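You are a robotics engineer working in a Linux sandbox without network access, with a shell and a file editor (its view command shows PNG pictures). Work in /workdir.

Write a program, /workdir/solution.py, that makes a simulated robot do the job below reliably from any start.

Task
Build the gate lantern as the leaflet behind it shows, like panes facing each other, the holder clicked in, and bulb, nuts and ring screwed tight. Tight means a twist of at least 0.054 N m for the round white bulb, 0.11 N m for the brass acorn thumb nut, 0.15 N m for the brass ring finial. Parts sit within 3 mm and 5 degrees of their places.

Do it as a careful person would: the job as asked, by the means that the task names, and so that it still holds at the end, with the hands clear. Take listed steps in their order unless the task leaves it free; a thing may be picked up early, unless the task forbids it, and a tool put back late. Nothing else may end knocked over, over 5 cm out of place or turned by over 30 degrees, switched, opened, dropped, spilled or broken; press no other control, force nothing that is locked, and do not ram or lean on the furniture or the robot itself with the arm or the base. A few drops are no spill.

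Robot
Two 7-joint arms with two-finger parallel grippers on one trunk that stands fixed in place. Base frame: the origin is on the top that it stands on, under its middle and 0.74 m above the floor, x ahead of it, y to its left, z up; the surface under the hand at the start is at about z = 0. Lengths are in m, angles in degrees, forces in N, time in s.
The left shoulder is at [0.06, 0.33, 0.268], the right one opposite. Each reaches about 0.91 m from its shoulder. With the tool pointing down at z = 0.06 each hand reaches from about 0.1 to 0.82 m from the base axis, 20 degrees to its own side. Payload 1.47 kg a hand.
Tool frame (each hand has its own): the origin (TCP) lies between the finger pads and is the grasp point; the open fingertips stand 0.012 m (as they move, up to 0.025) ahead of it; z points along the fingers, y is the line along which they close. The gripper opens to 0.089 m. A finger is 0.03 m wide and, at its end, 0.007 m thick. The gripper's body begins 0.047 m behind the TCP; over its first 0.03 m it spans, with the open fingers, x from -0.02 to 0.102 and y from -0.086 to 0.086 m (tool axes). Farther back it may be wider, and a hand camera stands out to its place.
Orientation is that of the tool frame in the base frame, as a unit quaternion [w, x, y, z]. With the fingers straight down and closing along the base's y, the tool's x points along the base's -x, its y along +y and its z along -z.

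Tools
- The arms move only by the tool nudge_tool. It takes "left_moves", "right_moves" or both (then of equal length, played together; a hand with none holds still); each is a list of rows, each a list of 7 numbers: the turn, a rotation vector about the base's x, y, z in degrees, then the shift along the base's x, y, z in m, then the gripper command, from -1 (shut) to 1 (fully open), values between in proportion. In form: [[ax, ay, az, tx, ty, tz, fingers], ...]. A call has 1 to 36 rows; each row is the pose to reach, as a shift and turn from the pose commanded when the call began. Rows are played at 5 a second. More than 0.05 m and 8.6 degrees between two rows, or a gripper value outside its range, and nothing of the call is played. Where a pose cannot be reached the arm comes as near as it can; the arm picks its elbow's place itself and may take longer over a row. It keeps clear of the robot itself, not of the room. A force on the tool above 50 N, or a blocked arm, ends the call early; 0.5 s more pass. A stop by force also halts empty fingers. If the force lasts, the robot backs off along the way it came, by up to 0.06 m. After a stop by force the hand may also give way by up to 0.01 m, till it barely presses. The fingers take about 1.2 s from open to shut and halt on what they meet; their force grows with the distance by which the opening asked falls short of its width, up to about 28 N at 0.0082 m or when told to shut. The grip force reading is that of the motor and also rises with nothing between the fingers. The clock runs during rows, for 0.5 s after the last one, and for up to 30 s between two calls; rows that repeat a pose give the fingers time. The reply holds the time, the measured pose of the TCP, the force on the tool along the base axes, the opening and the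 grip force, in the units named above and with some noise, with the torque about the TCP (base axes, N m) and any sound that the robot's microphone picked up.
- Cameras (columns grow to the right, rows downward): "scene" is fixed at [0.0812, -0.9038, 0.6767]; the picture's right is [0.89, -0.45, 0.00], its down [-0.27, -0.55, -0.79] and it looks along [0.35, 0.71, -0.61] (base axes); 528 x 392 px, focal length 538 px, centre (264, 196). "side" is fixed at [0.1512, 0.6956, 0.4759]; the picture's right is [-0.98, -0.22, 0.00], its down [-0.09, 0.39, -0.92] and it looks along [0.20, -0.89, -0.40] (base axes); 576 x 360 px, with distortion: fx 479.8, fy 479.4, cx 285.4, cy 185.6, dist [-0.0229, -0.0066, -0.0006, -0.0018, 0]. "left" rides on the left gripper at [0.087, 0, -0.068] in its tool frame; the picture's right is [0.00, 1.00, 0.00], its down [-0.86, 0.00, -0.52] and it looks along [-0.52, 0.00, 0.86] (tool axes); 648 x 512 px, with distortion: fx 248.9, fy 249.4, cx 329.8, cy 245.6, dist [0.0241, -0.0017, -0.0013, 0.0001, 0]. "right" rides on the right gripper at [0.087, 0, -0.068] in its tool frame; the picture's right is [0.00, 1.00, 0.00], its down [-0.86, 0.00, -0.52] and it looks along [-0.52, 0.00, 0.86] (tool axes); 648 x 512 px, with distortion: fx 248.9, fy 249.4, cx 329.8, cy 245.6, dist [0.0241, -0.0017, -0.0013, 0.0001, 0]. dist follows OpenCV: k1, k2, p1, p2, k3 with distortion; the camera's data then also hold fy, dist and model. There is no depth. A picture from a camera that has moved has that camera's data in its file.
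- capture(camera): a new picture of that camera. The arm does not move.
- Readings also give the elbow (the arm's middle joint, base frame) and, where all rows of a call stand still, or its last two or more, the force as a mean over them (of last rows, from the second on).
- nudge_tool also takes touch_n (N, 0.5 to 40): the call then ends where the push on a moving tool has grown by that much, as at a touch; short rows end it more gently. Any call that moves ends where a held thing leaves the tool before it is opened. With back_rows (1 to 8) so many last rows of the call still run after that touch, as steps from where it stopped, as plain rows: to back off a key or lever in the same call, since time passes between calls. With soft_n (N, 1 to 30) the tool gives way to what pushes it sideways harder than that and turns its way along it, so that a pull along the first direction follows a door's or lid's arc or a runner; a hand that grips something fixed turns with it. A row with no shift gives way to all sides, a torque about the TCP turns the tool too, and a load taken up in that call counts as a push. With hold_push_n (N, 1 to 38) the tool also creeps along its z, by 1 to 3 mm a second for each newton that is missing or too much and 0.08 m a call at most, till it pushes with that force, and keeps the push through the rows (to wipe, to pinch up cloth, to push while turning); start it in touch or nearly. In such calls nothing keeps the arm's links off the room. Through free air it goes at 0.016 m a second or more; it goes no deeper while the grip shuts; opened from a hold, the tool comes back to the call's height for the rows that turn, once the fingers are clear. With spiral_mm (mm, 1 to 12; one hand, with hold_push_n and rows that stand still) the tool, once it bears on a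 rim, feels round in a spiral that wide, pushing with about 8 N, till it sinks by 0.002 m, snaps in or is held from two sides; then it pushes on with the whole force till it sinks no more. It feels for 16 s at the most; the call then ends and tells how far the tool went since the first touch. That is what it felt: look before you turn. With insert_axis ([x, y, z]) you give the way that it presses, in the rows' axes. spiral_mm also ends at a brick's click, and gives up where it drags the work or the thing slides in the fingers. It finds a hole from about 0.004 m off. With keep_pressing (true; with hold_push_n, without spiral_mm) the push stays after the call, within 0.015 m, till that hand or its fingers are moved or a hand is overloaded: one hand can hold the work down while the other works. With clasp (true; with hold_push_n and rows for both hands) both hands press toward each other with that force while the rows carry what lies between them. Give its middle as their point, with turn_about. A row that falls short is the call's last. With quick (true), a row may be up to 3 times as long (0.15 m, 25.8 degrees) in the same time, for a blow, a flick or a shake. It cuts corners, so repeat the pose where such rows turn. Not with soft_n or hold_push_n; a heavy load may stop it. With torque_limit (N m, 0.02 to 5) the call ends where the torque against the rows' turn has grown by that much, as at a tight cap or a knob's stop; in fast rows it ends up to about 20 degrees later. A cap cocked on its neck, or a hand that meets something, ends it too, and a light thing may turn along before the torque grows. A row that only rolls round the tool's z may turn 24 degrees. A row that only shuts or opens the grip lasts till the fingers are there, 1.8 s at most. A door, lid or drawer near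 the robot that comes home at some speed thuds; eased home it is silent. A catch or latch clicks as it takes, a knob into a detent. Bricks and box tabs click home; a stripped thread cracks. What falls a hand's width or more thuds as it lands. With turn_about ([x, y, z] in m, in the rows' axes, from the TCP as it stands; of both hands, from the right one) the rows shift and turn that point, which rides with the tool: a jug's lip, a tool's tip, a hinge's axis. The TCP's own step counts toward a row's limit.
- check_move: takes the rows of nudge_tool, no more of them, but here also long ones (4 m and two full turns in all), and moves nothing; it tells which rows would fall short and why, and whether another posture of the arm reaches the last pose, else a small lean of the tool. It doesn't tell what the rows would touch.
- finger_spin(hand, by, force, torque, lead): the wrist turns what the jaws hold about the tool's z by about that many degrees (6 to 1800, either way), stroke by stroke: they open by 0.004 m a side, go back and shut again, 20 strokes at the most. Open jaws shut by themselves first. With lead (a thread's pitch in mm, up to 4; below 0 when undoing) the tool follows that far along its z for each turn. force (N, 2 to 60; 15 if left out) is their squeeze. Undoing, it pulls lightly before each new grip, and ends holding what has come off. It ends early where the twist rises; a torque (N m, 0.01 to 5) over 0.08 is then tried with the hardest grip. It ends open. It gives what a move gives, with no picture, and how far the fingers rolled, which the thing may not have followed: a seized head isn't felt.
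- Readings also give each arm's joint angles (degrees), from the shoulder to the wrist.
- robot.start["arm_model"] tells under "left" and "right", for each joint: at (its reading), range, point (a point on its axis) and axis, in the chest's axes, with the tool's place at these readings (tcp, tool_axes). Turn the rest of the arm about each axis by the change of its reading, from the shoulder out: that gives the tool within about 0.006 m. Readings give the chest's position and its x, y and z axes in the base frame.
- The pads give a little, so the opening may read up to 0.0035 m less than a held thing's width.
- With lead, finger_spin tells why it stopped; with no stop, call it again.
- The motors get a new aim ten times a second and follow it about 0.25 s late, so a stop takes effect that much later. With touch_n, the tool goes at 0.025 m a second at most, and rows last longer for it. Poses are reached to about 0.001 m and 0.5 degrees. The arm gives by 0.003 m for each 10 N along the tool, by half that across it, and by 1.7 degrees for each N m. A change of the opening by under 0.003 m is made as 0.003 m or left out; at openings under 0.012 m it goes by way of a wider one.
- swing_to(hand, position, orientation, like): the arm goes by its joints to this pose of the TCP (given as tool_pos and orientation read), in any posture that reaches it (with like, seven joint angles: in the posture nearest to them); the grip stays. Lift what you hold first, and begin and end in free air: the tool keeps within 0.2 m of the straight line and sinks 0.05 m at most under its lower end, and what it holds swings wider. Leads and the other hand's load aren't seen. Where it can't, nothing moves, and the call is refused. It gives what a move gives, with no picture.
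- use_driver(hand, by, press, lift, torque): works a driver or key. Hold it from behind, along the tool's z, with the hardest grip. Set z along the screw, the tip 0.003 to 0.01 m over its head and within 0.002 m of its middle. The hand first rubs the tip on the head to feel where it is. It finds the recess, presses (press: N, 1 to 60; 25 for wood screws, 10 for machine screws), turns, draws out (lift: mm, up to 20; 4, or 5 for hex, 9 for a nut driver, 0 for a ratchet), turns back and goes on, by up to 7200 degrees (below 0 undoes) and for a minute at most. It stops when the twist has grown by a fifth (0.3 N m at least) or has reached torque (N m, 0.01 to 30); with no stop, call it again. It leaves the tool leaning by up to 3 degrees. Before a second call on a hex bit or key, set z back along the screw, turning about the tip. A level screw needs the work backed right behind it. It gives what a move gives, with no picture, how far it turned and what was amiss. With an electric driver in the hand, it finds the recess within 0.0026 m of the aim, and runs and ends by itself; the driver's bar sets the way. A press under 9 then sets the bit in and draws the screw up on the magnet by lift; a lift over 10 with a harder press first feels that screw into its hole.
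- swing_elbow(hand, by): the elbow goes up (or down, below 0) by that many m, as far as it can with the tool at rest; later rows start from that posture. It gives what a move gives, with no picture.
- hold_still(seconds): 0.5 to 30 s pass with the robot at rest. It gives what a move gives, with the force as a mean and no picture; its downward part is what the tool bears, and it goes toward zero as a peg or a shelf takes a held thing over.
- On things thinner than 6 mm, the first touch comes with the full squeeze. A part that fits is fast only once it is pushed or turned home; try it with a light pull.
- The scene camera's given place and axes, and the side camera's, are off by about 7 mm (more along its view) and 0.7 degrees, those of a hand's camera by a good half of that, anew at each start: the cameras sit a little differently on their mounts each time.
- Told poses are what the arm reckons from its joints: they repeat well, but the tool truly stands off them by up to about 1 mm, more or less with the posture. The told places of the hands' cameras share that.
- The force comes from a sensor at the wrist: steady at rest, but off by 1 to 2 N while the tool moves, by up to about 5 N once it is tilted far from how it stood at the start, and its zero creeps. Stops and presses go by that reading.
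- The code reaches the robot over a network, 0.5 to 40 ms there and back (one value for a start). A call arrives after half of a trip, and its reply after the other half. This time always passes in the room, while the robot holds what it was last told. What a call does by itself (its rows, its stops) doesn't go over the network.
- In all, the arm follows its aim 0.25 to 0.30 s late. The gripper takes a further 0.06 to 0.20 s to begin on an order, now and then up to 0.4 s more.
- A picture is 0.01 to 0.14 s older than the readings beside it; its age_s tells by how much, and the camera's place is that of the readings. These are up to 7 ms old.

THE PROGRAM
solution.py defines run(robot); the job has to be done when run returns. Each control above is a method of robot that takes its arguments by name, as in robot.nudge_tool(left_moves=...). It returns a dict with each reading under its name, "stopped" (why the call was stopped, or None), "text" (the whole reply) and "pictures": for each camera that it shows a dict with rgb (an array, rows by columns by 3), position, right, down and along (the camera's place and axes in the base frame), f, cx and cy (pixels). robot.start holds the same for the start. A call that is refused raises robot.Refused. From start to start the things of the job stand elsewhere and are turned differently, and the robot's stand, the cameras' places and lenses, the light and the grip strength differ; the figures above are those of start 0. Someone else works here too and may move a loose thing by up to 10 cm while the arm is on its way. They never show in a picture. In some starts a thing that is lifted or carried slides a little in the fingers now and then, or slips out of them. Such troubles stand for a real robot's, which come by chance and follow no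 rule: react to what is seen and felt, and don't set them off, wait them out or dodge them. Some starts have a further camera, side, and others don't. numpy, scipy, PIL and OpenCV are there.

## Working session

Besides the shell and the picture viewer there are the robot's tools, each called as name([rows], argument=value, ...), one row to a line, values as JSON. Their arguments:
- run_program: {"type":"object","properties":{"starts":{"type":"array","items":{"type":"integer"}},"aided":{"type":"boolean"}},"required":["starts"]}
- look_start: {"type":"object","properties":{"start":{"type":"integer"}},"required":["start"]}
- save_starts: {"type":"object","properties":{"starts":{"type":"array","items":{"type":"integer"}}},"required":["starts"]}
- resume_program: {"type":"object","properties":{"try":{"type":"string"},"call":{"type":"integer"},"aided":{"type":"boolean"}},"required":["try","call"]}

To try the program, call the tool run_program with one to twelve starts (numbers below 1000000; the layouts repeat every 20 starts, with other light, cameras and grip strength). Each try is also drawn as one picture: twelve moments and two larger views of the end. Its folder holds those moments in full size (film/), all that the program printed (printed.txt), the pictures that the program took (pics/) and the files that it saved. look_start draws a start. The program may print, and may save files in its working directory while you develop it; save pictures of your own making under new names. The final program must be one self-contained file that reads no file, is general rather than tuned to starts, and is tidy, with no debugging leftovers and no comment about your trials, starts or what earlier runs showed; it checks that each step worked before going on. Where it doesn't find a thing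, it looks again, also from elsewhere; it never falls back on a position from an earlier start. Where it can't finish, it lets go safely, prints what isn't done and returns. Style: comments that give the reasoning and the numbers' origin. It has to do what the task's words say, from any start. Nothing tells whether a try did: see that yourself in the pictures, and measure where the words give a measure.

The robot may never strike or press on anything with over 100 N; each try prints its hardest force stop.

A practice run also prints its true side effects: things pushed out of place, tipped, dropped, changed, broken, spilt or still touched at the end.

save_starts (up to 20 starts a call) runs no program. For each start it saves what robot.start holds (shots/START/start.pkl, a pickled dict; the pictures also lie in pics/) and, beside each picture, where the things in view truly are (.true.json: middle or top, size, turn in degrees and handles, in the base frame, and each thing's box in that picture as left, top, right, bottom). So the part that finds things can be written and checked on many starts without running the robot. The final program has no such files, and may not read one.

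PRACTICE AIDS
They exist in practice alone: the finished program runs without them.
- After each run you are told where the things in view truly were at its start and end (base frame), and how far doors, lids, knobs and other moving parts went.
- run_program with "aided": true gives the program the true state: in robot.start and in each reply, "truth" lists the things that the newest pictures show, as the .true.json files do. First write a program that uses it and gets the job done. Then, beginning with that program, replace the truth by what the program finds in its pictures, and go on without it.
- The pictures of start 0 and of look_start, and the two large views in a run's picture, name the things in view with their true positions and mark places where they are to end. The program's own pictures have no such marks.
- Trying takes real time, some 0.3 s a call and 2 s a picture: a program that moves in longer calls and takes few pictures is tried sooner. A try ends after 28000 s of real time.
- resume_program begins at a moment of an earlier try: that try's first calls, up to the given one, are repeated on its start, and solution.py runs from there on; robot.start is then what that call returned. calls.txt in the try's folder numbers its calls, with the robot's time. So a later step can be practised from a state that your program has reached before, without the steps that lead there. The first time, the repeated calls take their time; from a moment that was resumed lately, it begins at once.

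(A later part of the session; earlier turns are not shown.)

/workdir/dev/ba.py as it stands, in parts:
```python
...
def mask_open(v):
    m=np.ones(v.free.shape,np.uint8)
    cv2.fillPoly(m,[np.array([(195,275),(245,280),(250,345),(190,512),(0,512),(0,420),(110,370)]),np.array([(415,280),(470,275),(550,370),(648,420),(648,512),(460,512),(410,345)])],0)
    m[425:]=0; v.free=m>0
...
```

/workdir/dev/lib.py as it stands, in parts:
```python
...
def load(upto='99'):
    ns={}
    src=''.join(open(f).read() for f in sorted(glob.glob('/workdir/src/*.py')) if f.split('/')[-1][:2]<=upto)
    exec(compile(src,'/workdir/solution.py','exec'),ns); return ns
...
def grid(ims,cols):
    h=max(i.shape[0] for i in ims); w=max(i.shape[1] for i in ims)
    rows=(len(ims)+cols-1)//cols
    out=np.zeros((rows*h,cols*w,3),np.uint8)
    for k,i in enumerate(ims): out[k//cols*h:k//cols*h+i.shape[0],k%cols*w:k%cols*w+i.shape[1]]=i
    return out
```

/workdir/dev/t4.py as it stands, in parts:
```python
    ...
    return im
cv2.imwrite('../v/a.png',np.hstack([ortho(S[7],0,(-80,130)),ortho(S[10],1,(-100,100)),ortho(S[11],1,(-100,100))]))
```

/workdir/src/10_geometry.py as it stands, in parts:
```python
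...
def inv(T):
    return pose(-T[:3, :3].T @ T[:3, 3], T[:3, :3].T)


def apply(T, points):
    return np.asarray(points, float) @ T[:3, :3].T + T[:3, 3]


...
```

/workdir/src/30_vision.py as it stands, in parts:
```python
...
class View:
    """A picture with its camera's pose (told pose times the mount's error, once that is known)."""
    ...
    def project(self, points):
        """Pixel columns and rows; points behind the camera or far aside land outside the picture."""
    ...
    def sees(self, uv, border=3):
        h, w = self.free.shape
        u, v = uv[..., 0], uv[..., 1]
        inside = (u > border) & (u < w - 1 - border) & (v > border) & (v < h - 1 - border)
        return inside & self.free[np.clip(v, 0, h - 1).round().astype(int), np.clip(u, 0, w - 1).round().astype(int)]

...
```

run_program(starts=[0,7,9,11,14,16,17,8], aided=true)

```text
start 0: the program ran to its end; ended at 78 s after 41 calls; force stops 0; side effects: none; picture: runs/007_start0/film.png
truly, at the start (base frame, m): silver cone reflector middle [0.335, -0.02, 0.032], turned -90.0 degrees; grooved corner post middle [0.255, 0.055, 0.06], turned -90.0 degrees; amber pane middle [0.255, 0.145, 0.056], turned -90.0 degrees; grooved corner post middle [0.325, 0.055, 0.06], turned -90.0 degrees; opal pane middle [0.325, 0.145, 0.056], turned -90.0 degrees; grooved corner post middle [0.395, 0.055, 0.06], turned -90.0 degrees; amber pane middle [0.395, 0.145, 0.056], turned -90.0 degrees; grooved corner post middle [0.465, 0.055, 0.06], turned -90.0 degrees; opal pane middle [0.465, 0.145, 0.056], turned -90.0 degrees; square top frame middle [0.345, -0.32, 0.031], turned -90.0 degrees; copper lantern roof middle [0.474, -0.364, 0.047], turned -96.0 degrees; black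 rain disc middle [0.34, -0.445, 0.027], turned -90.0 degrees; ivory lamp holder middle [0.255, -0.03, 0.035], turned -90.0 degrees; round white bulb middle [0.415, -0.025, 0.049], turned -90.0 degrees; brass acorn thumb nut middle [0.245, -0.28, 0.021], turned -90.0 degrees; brass acorn thumb nut middle [0.245, -0.335, 0.021], turned -90.0 degrees
truly, at the end (base frame, m): silver cone reflector middle [0.335, -0.02, 0.032], turned -90.0 degrees; grooved corner post middle [0.255, 0.055, 0.06], turned -90.0 degrees; amber pane middle [0.255, 0.145, 0.056], turned -90.0 degrees; grooved corner post middle [0.325, 0.055, 0.06], turned -90.0 degrees; opal pane middle [0.325, 0.145, 0.056], turned -90.0 degrees; grooved corner post middle [0.395, 0.055, 0.06], turned -90.0 degrees; amber pane middle [0.395, 0.145, 0.056], turned -90.0 degrees; grooved corner post middle [0.465, 0.055, 0.06], turned -90.0 degrees; opal pane middle [0.465, 0.145, 0.056], turned -90.0 degrees; square top frame middle [0.345, -0.32, 0.031], turned -90.0 degrees; copper lantern roof middle [0.474, -0.364, 0.047], turned -96.0 degrees; black rain disc middle [0.34, -0.445, 0.027], turned -90.0 degrees; ivory lamp holder middle [0.255, -0.03, 0.035], turned -90.0 degrees; round white bulb middle [0.415, -0.025, 0.049], turned -90.0 degrees; brass acorn thumb nut middle [0.245, -0.28, 0.021], turned -90.0 degrees; brass acorn thumb nut middle [0.245, -0.335, 0.021], turned -90.0 degrees
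[{'name': 'silver cone reflector', 'centre': [0.335, -0.02, 0.032], 'size': [0.059, 0.059, 0.04], 'yaw': -90.0, 'tilt': 0, 'foot_top_z': [0.012, 0.052]}, {'name': 'grooved corner post', 'centre': [0.2

start 7: the program ran to its end; ended at 80 s after 41 calls; force stops 0; side effects: none; picture: runs/007_start7/film.png
truly, at the start (base frame, m): silver cone reflector middle [0.335, 0.18, 0.032], turned -90.0 degrees; grooved corner post middle [0.255, 0.255, 0.06], turned -90.0 degrees; amber pane middle [0.255, 0.345, 0.056], turned -90.0 degrees; grooved corner post middle [0.325, 0.255, 0.06], turned -90.0 degrees; opal pane middle [0.325, 0.345, 0.056], turned -90.0 degrees; grooved corner post middle [0.395, 0.255, 0.06], turned -90.0 degrees; amber pane middle [0.395, 0.345, 0.056], turned -90.0 degrees; grooved corner post middle [0.465, 0.255, 0.06], turned -90.0 degrees; opal pane middle [0.465, 0.345, 0.056], turned -90.0 degrees; square top frame middle [0.345, -0.12, 0.031], turned -90.0 degrees; copper lantern roof middle [0.47, -0.12, 0.047], turned -90.0 degrees; black rain disc middle [0.34, -0.245, 0.027], turned -90.0 degrees; ivory lamp holder middle [0.255, 0.17, 0.035], turned -90.0 degrees; round white bulb middle [0.44, 0.155, 0.028], turned 26.0 degrees; brass acorn thumb nut middle [0.245, -0.08, 0.021], turned -90.0 degrees; brass acorn thumb nut middle [0.245, -0.135, 0.021], turned -90.0 degrees
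truly, at the end (base frame, m): silver cone reflector middle [0.335, 0.18, 0.032], turned -90.0 degrees; grooved corner post middle [0.255, 0.255, 0.06], turned -90.0 degrees; amber pane middle [0.255, 0.345, 0.056], turned -90.0 degrees; grooved corner post middle [0.325, 0.255, 0.06], turned -90.0 degrees; opal pane middle [0.325, 0.345, 0.056], turned -90.0 degrees; grooved corner post middle [0.395, 0.255, 0.06], turned -90.0 degrees; amber pane middle [0.395, 0.345, 0.056], turned -90.0 degrees; grooved corner post middle [0.465, 0.255, 0.06], turned -90.0 degrees; opal pane middle [0.465, 0.345, 0.056], turned -90.0 degrees; square top frame middle [0.345, -0.12, 0.031], turned -90.0 degrees; copper lantern roof middle [0.47, -0.12, 0.047], turned -90.0 degrees; black rain disc middle [0.34, -0.245, 0.027], turned -90.0 degrees; ivory lamp holder middle [0.255, 0.17, 0.035], turned -90.0 degrees; round white bulb middle [0.44, 0.155, 0.028], turned 26.0 degrees; brass acorn thumb nut middle [0.245, -0.08, 0.021], turned -90.0 degrees; brass acorn thumb nut middle [0.245, -0.135, 0.021], turned -90.0 degrees
[{'name': 'silver cone reflector', 'centre': [0.335, 0.18, 0.032], 'size': [0.059, 0.059, 0.04], 'yaw': -90.0, 'tilt': 0, 'foot_top_z': [0.012, 0.052]}, {'name': 'grooved corner post', 'centre': [0.25

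start 9: the program ran to its end; ended at 81 s after 41 calls; force stops 0; side effects: none; picture: runs/007_start9/film.png
truly, at the start (base frame, m): silver cone reflector middle [0.347, 0.06, 0.032], turned -76.0 degrees; grooved corner post middle [0.255, 0.155, 0.06], turned -90.0 degrees; amber pane middle [0.255, 0.245, 0.056], turned -90.0 degrees; grooved corner post middle [0.325, 0.155, 0.06], turned -90.0 degrees; opal pane middle [0.325, 0.245, 0.056], turned -90.0 degrees; grooved corner post middle [0.395, 0.155, 0.06], turned -90.0 degrees; amber pane middle [0.395, 0.245, 0.056], turned -90.0 degrees; grooved corner post middle [0.465, 0.155, 0.06], turned -90.0 degrees; opal pane middle [0.465, 0.245, 0.056], turned -90.0 degrees; square top frame middle [0.345, -0.22, 0.031], turned -90.0 degrees; copper lantern roof middle [0.47, -0.22, 0.047], turned -90.0 degrees; black rain disc middle [0.34, -0.345, 0.027], turned -90.0 degrees; ivory lamp holder middle [0.255, 0.07, 0.035], turned -90.0 degrees; round white bulb middle [0.415, 0.075, 0.049], turned -90.0 degrees; brass acorn thumb nut middle [0.245, -0.18, 0.021], turned -90.0 degrees; brass acorn thumb nut middle [0.245, -0.235, 0.021], turned -90.0 degrees
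truly, at the end (base frame, m): silver cone reflector middle [0.347, 0.06, 0.032], turned -76.0 degrees; grooved corner post middle [0.255, 0.155, 0.06], turned -90.0 degrees; amber pane middle [0.255, 0.245, 0.056], turned -90.0 degrees; grooved corner post middle [0.325, 0.155, 0.06], turned -90.0 degrees; opal pane middle [0.325, 0.245, 0.056], turned -90.0 degrees; grooved corner post middle [0.395, 0.155, 0.06], turned -90.0 degrees; amber pane middle [0.395, 0.245, 0.056], turned -90.0 degrees; grooved corner post middle [0.465, 0.155, 0.06], turned -90.0 degrees; opal pane middle [0.465, 0.245, 0.056], turned -90.0 degrees; square top frame middle [0.345, -0.22, 0.031], turned -90.0 degrees; copper lantern roof middle [0.47, -0.22, 0.047], turned -90.0 degrees; black rain disc middle [0.34, -0.345, 0.027], turned -90.0 degrees; ivory lamp holder middle [0.255, 0.07, 0.035], turned -90.0 degrees; round white bulb middle [0.415, 0.075, 0.049], turned -90.0 degrees; brass acorn thumb nut middle [0.245, -0.18, 0.021], turned -90.0 degrees; brass acorn thumb nut middle [0.245, -0.235, 0.021], turned -90.0 degrees
[{'name': 'silver cone reflector', 'centre': [0.347, 0.06, 0.032], 'size': [0.059, 0.059, 0.04], 'yaw': -76.0, 'tilt': 0, 'foot_top_z': [0.012, 0.052]}, {'name': 'grooved corner post', 'centre': [0.25

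start 11: the program ran to its end; ended at 83 s after 41 calls; force stops 0; side effects: none; picture: runs/007_start11/film.png
truly, at the start (base frame, m): silver cone reflector middle [0.48, -0.087, 0.032], turned -130.0 degrees; grooved corner post middle [0.255, 0.155, 0.06], turned -90.0 degrees; amber pane middle [0.255, 0.245, 0.056], turned -90.0 degrees; grooved corner post middle [0.325, 0.155, 0.06], turned -90.0 degrees; opal pane middle [0.325, 0.245, 0.056], turned -90.0 degrees; grooved corner post middle [0.395, 0.155, 0.06], turned -90.0 degrees; amber pane middle [0.395, 0.245, 0.056], turned -90.0 degrees; grooved corner post middle [0.465, 0.155, 0.06], turned -90.0 degrees; opal pane middle [0.465, 0.245, 0.056], turned -90.0 degrees; square top frame middle [0.345, -0.22, 0.031], turned -90.0 degrees; copper lantern roof middle [0.47, -0.22, 0.047], turned -90.0 degrees; black rain disc middle [0.34, -0.345, 0.027], turned -90.0 degrees; ivory lamp holder middle [0.27, 0.058, 0.025], turned 178.0 degrees; round white bulb middle [0.42, 0.04, 0.028], turned 21.0 degrees; brass acorn thumb nut middle [0.245, -0.18, 0.021], turned -90.0 degrees; brass acorn thumb nut middle [0.245, -0.235, 0.021], turned -90.0 degrees
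truly, at the end (base frame, m): silver cone reflector middle [0.48, -0.087, 0.032], turned -130.0 degrees; grooved corner post middle [0.255, 0.155, 0.06], turned -90.0 degrees; amber pane middle [0.255, 0.245, 0.056], turned -90.0 degrees; grooved corner post middle [0.325, 0.155, 0.06], turned -90.0 degrees; opal pane middle [0.325, 0.245, 0.056], turned -90.0 degrees; grooved corner post middle [0.395, 0.155, 0.06], turned -90.0 degrees; amber pane middle [0.395, 0.245, 0.056], turned -90.0 degrees; grooved corner post middle [0.465, 0.155, 0.06], turned -90.0 degrees; opal pane middle [0.465, 0.245, 0.056], turned -90.0 degrees; square top frame middle [0.345, -0.22, 0.031], turned -90.0 degrees; copper lantern roof middle [0.47, -0.22, 0.047], turned -90.0 degrees; black rain disc middle [0.34, -0.345, 0.027], turned -90.0 degrees; ivory lamp holder middle [0.27, 0.058, 0.025], turned 178.0 degrees; round white bulb middle [0.42, 0.04, 0.028], turned 21.0 degrees; brass acorn thumb nut middle [0.245, -0.18, 0.021], turned -90.0 degrees; brass acorn thumb nut middle [0.245, -0.235, 0.021], turned -90.0 degrees
[{'name': 'silver cone reflector', 'centre': [0.48, -0.087, 0.032], 'size': [0.059, 0.059, 0.04], 'yaw': -130.0, 'tilt': 0, 'foot_top_z': [0.012, 0.052]}, {'name': 'grooved corner post', 'centre': [0.

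start 14: the program ran to its end; ended at 79 s after 41 calls; force stops 0; side effects: none; picture: runs/007_start14/film.png
truly, at the start (base frame, m): silver cone reflector middle [0.335, 0.18, 0.032], turned -90.0 degrees; grooved corner post middle [0.255, 0.255, 0.06], turned -90.0 degrees; amber pane middle [0.255, 0.345, 0.056], turned -90.0 degrees; grooved corner post middle [0.325, 0.255, 0.06], turned -90.0 degrees; opal pane middle [0.325, 0.345, 0.056], turned -90.0 degrees; grooved corner post middle [0.395, 0.255, 0.06], turned -90.0 degrees; amber pane middle [0.395, 0.345, 0.056], turned -90.0 degrees; grooved corner post middle [0.465, 0.255, 0.06], turned -90.0 degrees; opal pane middle [0.465, 0.345, 0.056], turned -90.0 degrees; square top frame middle [0.345, -0.12, 0.031], turned -90.0 degrees; copper lantern roof middle [0.47, -0.12, 0.047], turned -90.0 degrees; black rain disc middle [0.34, -0.245, 0.027], turned -90.0 degrees; ivory lamp holder middle [0.255, 0.17, 0.035], turned -90.0 degrees; round white bulb middle [0.415, 0.175, 0.049], turned -90.0 degrees; brass acorn thumb nut middle [0.245, -0.08, 0.021], turned -90.0 degrees; brass acorn thumb nut middle [0.245, -0.135, 0.021], turned -90.0 degrees
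truly, at the end (base frame, m): silver cone reflector middle [0.335, 0.18, 0.032], turned -90.0 degrees; grooved corner post middle [0.255, 0.255, 0.06], turned -90.0 degrees; amber pane middle [0.255, 0.345, 0.056], turned -90.0 degrees; grooved corner post middle [0.325, 0.255, 0.06], turned -90.0 degrees; opal pane middle [0.325, 0.345, 0.056], turned -90.0 degrees; grooved corner post middle [0.395, 0.255, 0.06], turned -90.0 degrees; amber pane middle [0.395, 0.345, 0.056], turned -90.0 degrees; grooved corner post middle [0.465, 0.255, 0.06], turned -90.0 degrees; opal pane middle [0.465, 0.345, 0.056], turned -90.0 degrees; square top frame middle [0.345, -0.12, 0.031], turned -90.0 degrees; copper lantern roof middle [0.47, -0.12, 0.047], turned -90.0 degrees; black rain disc middle [0.34, -0.245, 0.027], turned -90.0 degrees; ivory lamp holder middle [0.255, 0.17, 0.035], turned -90.0 degrees; round white bulb middle [0.415, 0.175, 0.049], turned -90.0 degrees; brass acorn thumb nut middle [0.245, -0.08, 0.021], turned -90.0 degrees; brass acorn thumb nut middle [0.245, -0.135, 0.021], turned -90.0 degrees
[{'name': 'silver cone reflector', 'centre': [0.335, 0.18, 0.032], 'size': [0.059, 0.059, 0.04], 'yaw': -90.0, 'tilt': 0, 'foot_top_z': [0.012, 0.052]}, {'name': 'grooved corner post', 'centre': [0.25

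start 16: the program ran to its end; ended at 79 s after 41 calls; force stops 0; side effects: none; picture: runs/007_start16/film.png
truly, at the start (base frame, m): silver cone reflector middle [0.335, 0.08, 0.032], turned -90.0 degrees; grooved corner post middle [0.255, 0.155, 0.06], turned -90.0 degrees; amber pane middle [0.255, 0.245, 0.056], turned -90.0 degrees; grooved corner post middle [0.325, 0.155, 0.06], turned -90.0 degrees; opal pane middle [0.325, 0.245, 0.056], turned -90.0 degrees; grooved corner post middle [0.395, 0.155, 0.06], turned -90.0 degrees; amber pane middle [0.395, 0.245, 0.056], turned -90.0 degrees; grooved corner post middle [0.465, 0.155, 0.06], turned -90.0 degrees; opal pane middle [0.465, 0.245, 0.056], turned -90.0 degrees; square top frame middle [0.345, -0.22, 0.031], turned -90.0 degrees; copper lantern roof middle [0.474, -0.25, 0.047], turned 95.0 degrees; black rain disc middle [0.34, -0.345, 0.027], turned -90.0 degrees; ivory lamp holder middle [0.266, 0.075, 0.025], turned 86.0 degrees; round white bulb middle [0.415, 0.075, 0.049], turned -90.0 degrees; brass acorn thumb nut middle [0.245, -0.18, 0.021], turned -90.0 degrees; brass acorn thumb nut middle [0.245, -0.235, 0.021], turned -90.0 degrees
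truly, at the end (base frame, m): silver cone reflector middle [0.335, 0.08, 0.032], turned -90.0 degrees; grooved corner post middle [0.255, 0.155, 0.06], turned -90.0 degrees; amber pane middle [0.255, 0.245, 0.056], turned -90.0 degrees; grooved corner post middle [0.325, 0.155, 0.06], turned -90.0 degrees; opal pane middle [0.325, 0.245, 0.056], turned -90.0 degrees; grooved corner post middle [0.395, 0.155, 0.06], turned -90.0 degrees; amber pane middle [0.395, 0.245, 0.056], turned -90.0 degrees; grooved corner post middle [0.465, 0.155, 0.06], turned -90.0 degrees; opal pane middle [0.465, 0.245, 0.056], turned -90.0 degrees; square top frame middle [0.345, -0.22, 0.031], turned -90.0 degrees; copper lantern roof middle [0.474, -0.25, 0.047], turned 95.0 degrees; black rain disc middle [0.34, -0.345, 0.027], turned -90.0 degrees; ivory lamp holder middle [0.266, 0.075, 0.025], turned 86.0 degrees; round white bulb middle [0.415, 0.075, 0.049], turned -90.0 degrees; brass acorn thumb nut middle [0.245, -0.18, 0.021], turned -90.0 degrees; brass acorn thumb nut middle [0.245, -0.235, 0.021], turned -90.0 degrees
[{'name': 'silver cone reflector', 'centre': [0.335, 0.08, 0.032], 'size': [0.059, 0.059, 0.04], 'yaw': -90.0, 'tilt': 0, 'foot_top_z': [0.012, 0.052]}, {'name': 'grooved corner post', 'centre': [0.25

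start 17: the program ran to its end; ended at 82 s after 41 calls; force stops 0; side effects: none; picture: runs/007_start17/film.png
truly, at the start (base frame, m): silver cone reflector middle [0.285, -0.02, 0.032], turned -90.0 degrees; grooved corner post middle [0.205, 0.055, 0.06], turned -90.0 degrees; amber pane middle [0.205, 0.145, 0.056], turned -90.0 degrees; grooved corner post middle [0.275, 0.055, 0.06], turned -90.0 degrees; opal pane middle [0.275, 0.145, 0.056], turned -90.0 degrees; grooved corner post middle [0.345, 0.055, 0.06], turned -90.0 degrees; amber pane middle [0.345, 0.145, 0.056], turned -90.0 degrees; grooved corner post middle [0.415, 0.055, 0.06], turned -90.0 degrees; opal pane middle [0.415, 0.145, 0.056], turned -90.0 degrees; square top frame middle [0.295, -0.32, 0.031], turned -90.0 degrees; copper lantern roof middle [0.42, -0.32, 0.047], turned -90.0 degrees; black rain disc middle [0.29, -0.445, 0.027], turned -90.0 degrees; ivory lamp holder middle [0.221, -0.05, 0.025], turned 169.0 degrees; round white bulb middle [0.365, -0.025, 0.049], turned -90.0 degrees; brass acorn thumb nut middle [0.195, -0.28, 0.021], turned -90.0 degrees; brass acorn thumb nut middle [0.195, -0.335, 0.021], turned -90.0 degrees
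truly, at the end (base frame, m): silver cone reflector middle [0.285, -0.02, 0.032], turned -90.0 degrees; grooved corner post middle [0.205, 0.055, 0.06], turned -90.0 degrees; amber pane middle [0.205, 0.145, 0.056], turned -90.0 degrees; grooved corner post middle [0.275, 0.055, 0.06], turned -90.0 degrees; opal pane middle [0.275, 0.145, 0.056], turned -90.0 degrees; grooved corner post middle [0.345, 0.055, 0.06], turned -90.0 degrees; amber pane middle [0.345, 0.145, 0.056], turned -90.0 degrees; grooved corner post middle [0.415, 0.055, 0.06], turned -90.0 degrees; opal pane middle [0.415, 0.145, 0.056], turned -90.0 degrees; square top frame middle [0.295, -0.32, 0.031], turned -90.0 degrees; copper lantern roof middle [0.42, -0.32, 0.047], turned -90.0 degrees; black rain disc middle [0.29, -0.445, 0.027], turned -90.0 degrees; ivory lamp holder middle [0.221, -0.05, 0.025], turned 169.0 degrees; round white bulb middle [0.365, -0.025, 0.049], turned -90.0 degrees; brass acorn thumb nut middle [0.195, -0.28, 0.021], turned -90.0 degrees; brass acorn thumb nut middle [0.195, -0.335, 0.021], turned -90.0 degrees
[{'name': 'silver cone reflector', 'centre': [0.285, -0.02, 0.032], 'size': [0.059, 0.059, 0.04], 'yaw': -90.0, 'tilt': 0, 'foot_top_z': [0.012, 0.052]}, {'name': 'grooved corner post', 'centre': [0.2

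start 8: the program ran to its end; ended at 79 s after 41 calls; force stops 0; side effects: none; picture: runs/007_start8/film.png
truly, at the start (base frame, m): silver cone reflector middle [0.441, 0.152, 0.032], turned -13.0 degrees; grooved corner post middle [0.205, 0.255, 0.06], turned -90.0 degrees; amber pane middle [0.205, 0.345, 0.056], turned -90.0 degrees; grooved corner post middle [0.275, 0.255, 0.06], turned -90.0 degrees; opal pane middle [0.275, 0.345, 0.056], turned -90.0 degrees; grooved corner post middle [0.345, 0.255, 0.06], turned -90.0 degrees; amber pane middle [0.345, 0.345, 0.056], turned -90.0 degrees; grooved corner post middle [0.415, 0.255, 0.06], turned -90.0 degrees; opal pane middle [0.415, 0.345, 0.056], turned -90.0 degrees; square top frame middle [0.295, -0.12, 0.031], turned -90.0 degrees; copper lantern roof middle [0.42, -0.12, 0.047], turned -90.0 degrees; black rain disc middle [0.29, -0.245, 0.027], turned -90.0 degrees; ivory lamp holder middle [0.205, 0.17, 0.035], turned -90.0 degrees; round white bulb middle [0.365, 0.175, 0.049], turned -90.0 degrees; brass acorn thumb nut middle [0.195, -0.08, 0.021], turned -90.0 degrees; brass acorn thumb nut middle [0.195, -0.135, 0.021], turned -90.0 degrees
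truly, at the end (base frame, m): silver cone reflector middle [0.441, 0.152, 0.032], turned -13.0 degrees; grooved corner post middle [0.205, 0.255, 0.06], turned -90.0 degrees; amber pane middle [0.205, 0.345, 0.056], turned -90.0 degrees; grooved corner post middle [0.275, 0.255, 0.06], turned -90.0 degrees; opal pane middle [0.275, 0.345, 0.056], turned -90.0 degrees; grooved corner post middle [0.345, 0.255, 0.06], turned -90.0 degrees; amber pane middle [0.345, 0.345, 0.056], turned -90.0 degrees; grooved corner post middle [0.415, 0.255, 0.06], turned -90.0 degrees; opal pane middle [0.415, 0.345, 0.056], turned -90.0 degrees; square top frame middle [0.295, -0.12, 0.031], turned -90.0 degrees; copper lantern roof middle [0.42, -0.12, 0.047], turned -90.0 degrees; black rain disc middle [0.29, -0.245, 0.027], turned -90.0 degrees; ivory lamp holder middle [0.205, 0.17, 0.035], turned -90.0 degrees; round white bulb middle [0.365, 0.175, 0.049], turned -90.0 degrees; brass acorn thumb nut middle [0.195, -0.08, 0.021], turned -90.0 degrees; brass acorn thumb nut middle [0.195, -0.135, 0.021], turned -90.0 degrees
[{'name': 'silver cone reflector', 'centre': [0.441, 0.152, 0.032], 'size': [0.059, 0.059, 0.04], 'yaw': -13.0, 'tilt': 0, 'foot_top_z': [0.012, 0.052]}, {'name': 'grooved corner post', 'centre': [0.2
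```

```bash
cd /workdir; mkdir -p dev/sv; for d in runs/006_start6 runs/007_*; do cp $d/survey.pkl dev/sv/${d##*start}.pkl; done; cd dev; cat > t5.py <<'E'
from ba import *
ims=[]
for s in (0,6,7,8,9,11,14,16,17):
    d=pickle.load(open(f'sv/{s}.pkl','rb')); b=d['base']; S=d['shots']
    # orthophoto at z=0.02, median over views
    xs=np.arange(0.13,0.57,0.00125)+b[0]-0.35; ys=np.arange(0.25,-0.56,-0.00125)+b[1]+0.155
    Yy,Xx=np.meshgrid(ys,xs[::-1]); P=np.stack([Xx,Yy,0*Xx+0.02],-1); st=[]
    for sh in S:
        v=View(sh['pic']); mask_open(v); uv=v.project(P)
        im=cv2.remap(v.rgb,uv.astype(np.float32),None,1); im[~v.sees(uv)|(np.linalg.norm(P-v.eye,axis=2)>0.45)]=np.nan; st.append(im)
    im=np.nan_to_num(np.nanmedian(st,0))[...,::-1].astype(np.uint8).copy(); cv2.putText(im,str(s),(5,20),0,0.7,(0,0,255),2); ims.append(im)
cv2.imwrite('../v/a.png',grid(ims,3))
E
python3 t5.py 2>/dev/null
```

```text
(no output)
```

View /workdir/v/a.png

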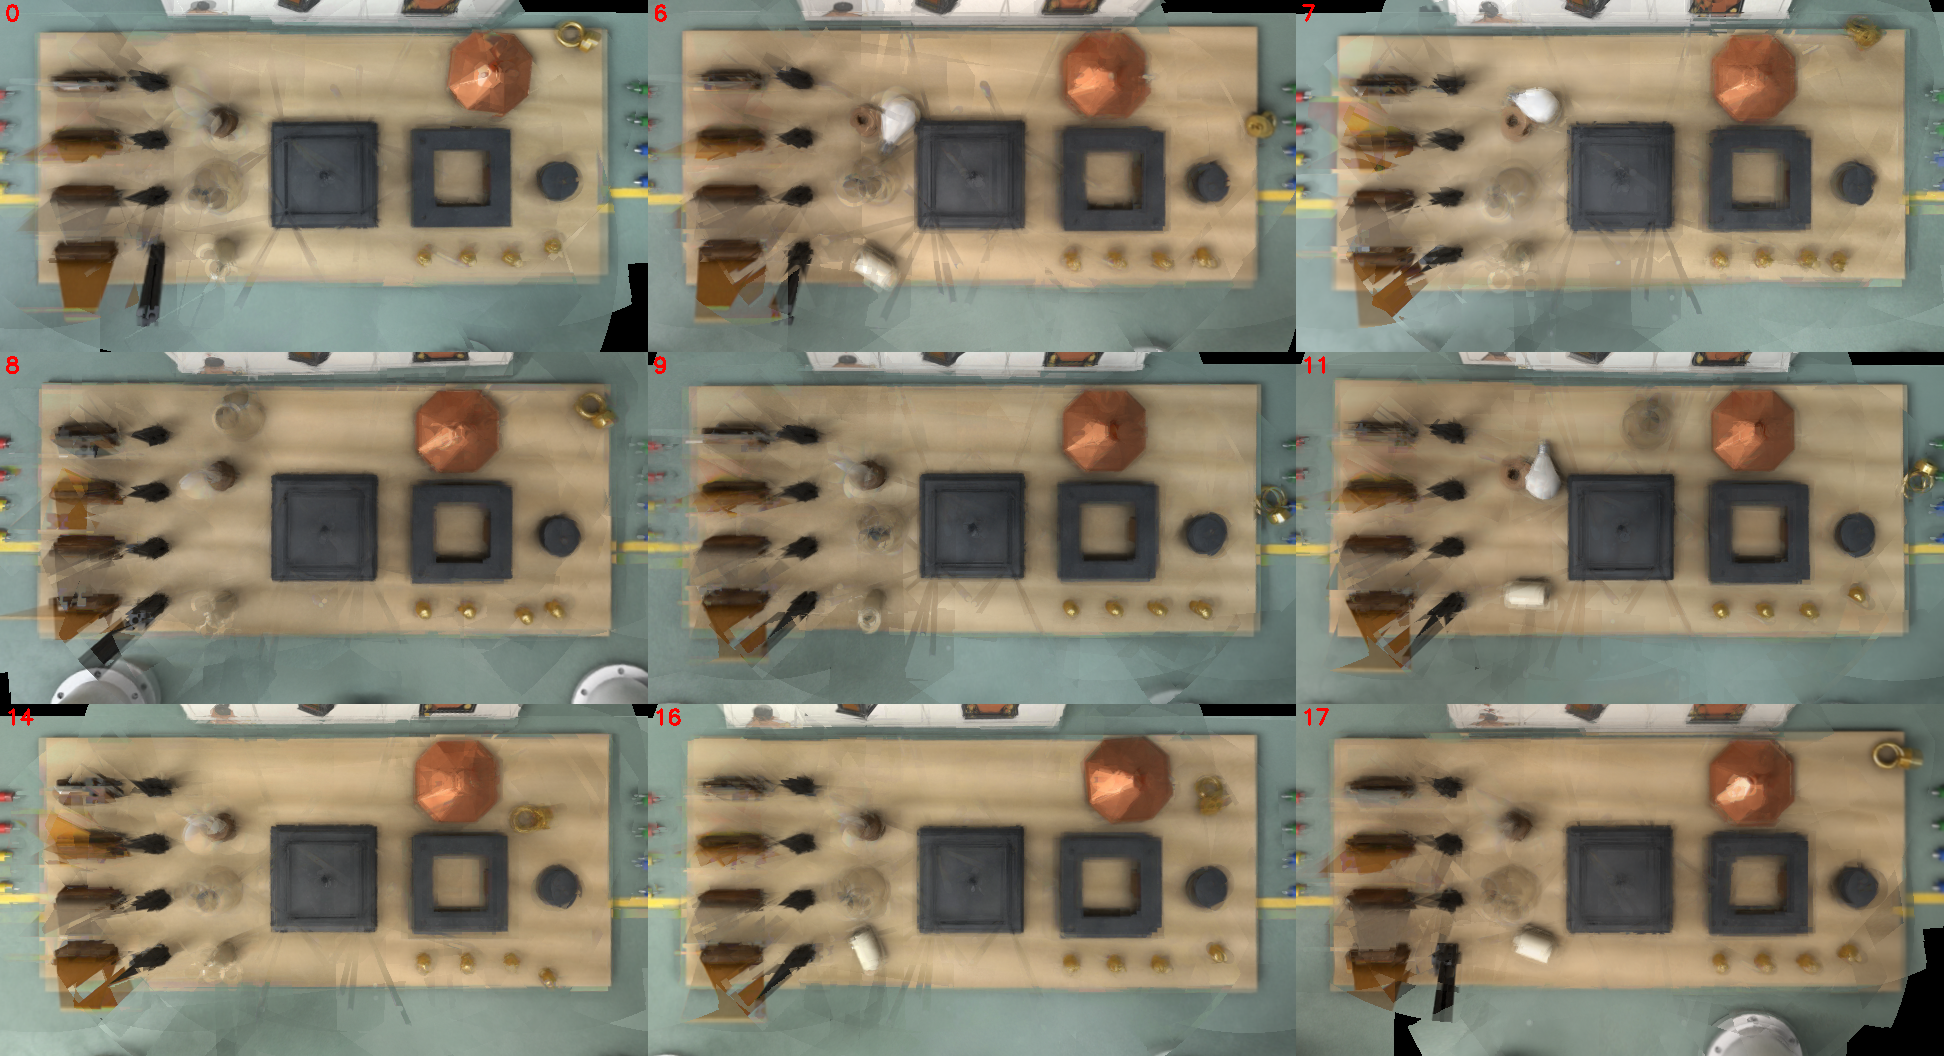

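```bash
cd /workdir/dev; cat > t6.py <<'E'
from ba import *
ims=[]
ring={0:(578,37),6:(612,125),7:(566,33),8:(593,58),9:(625,152),11:(622,125),14:(530,115),16:(562,88),17:(597,52)}
def crop(v,P,half=0.035,size=200):
    c=v.project(P); r=half*249/max(apply(inv(v.T),P)[2],0.05)
    A=np.float32([[size/(2*r),0,-(c[0]-r)*size/(2*r)],[0,size/(2*r),-(c[1]-r)*size/(2*r)]])
    return np.clip(cv2.warpAffine(v.rgb,A,(size,size),flags=cv2.INTER_CUBIC),0,255)[...,::-1].astype(np.uint8).copy()
rows=[]
for s,(u,w) in ring.items():
    d=pickle.load(open(f'sv/{s}.pkl','rb')); b=d['base']; S=d['shots']
    P=np.array([0.57+b[0]-0.35-w*0.00125,0.25+b[1]+0.155-u*0.00125,0.02]); print(s,P.round(3))
    col=[crop(View(S[i]['pic']),P) for i in (0,1,2,3)]
    for c in col: cv2.putText(c,str(s),(5,20),0,0.7,(0,0,255),2)
    rows.append(np.vstack(col))
cv2.imwrite('../v/a.png',np.hstack(rows))
E
python3 t6.py 2>/dev/null
```

```text
0 [ 0.524 -0.473  0.02 ]
6 [ 0.414 -0.465  0.02 ]
7 [ 0.529 -0.257  0.02 ]
8 [ 0.447 -0.291  0.02 ]
9 [ 0.38  -0.431  0.02 ]
11 [ 0.414 -0.428  0.02 ]
14 [ 0.426 -0.212  0.02 ]
16 [ 0.46  -0.353  0.02 ]
17 [ 0.455 -0.496  0.02 ]
```

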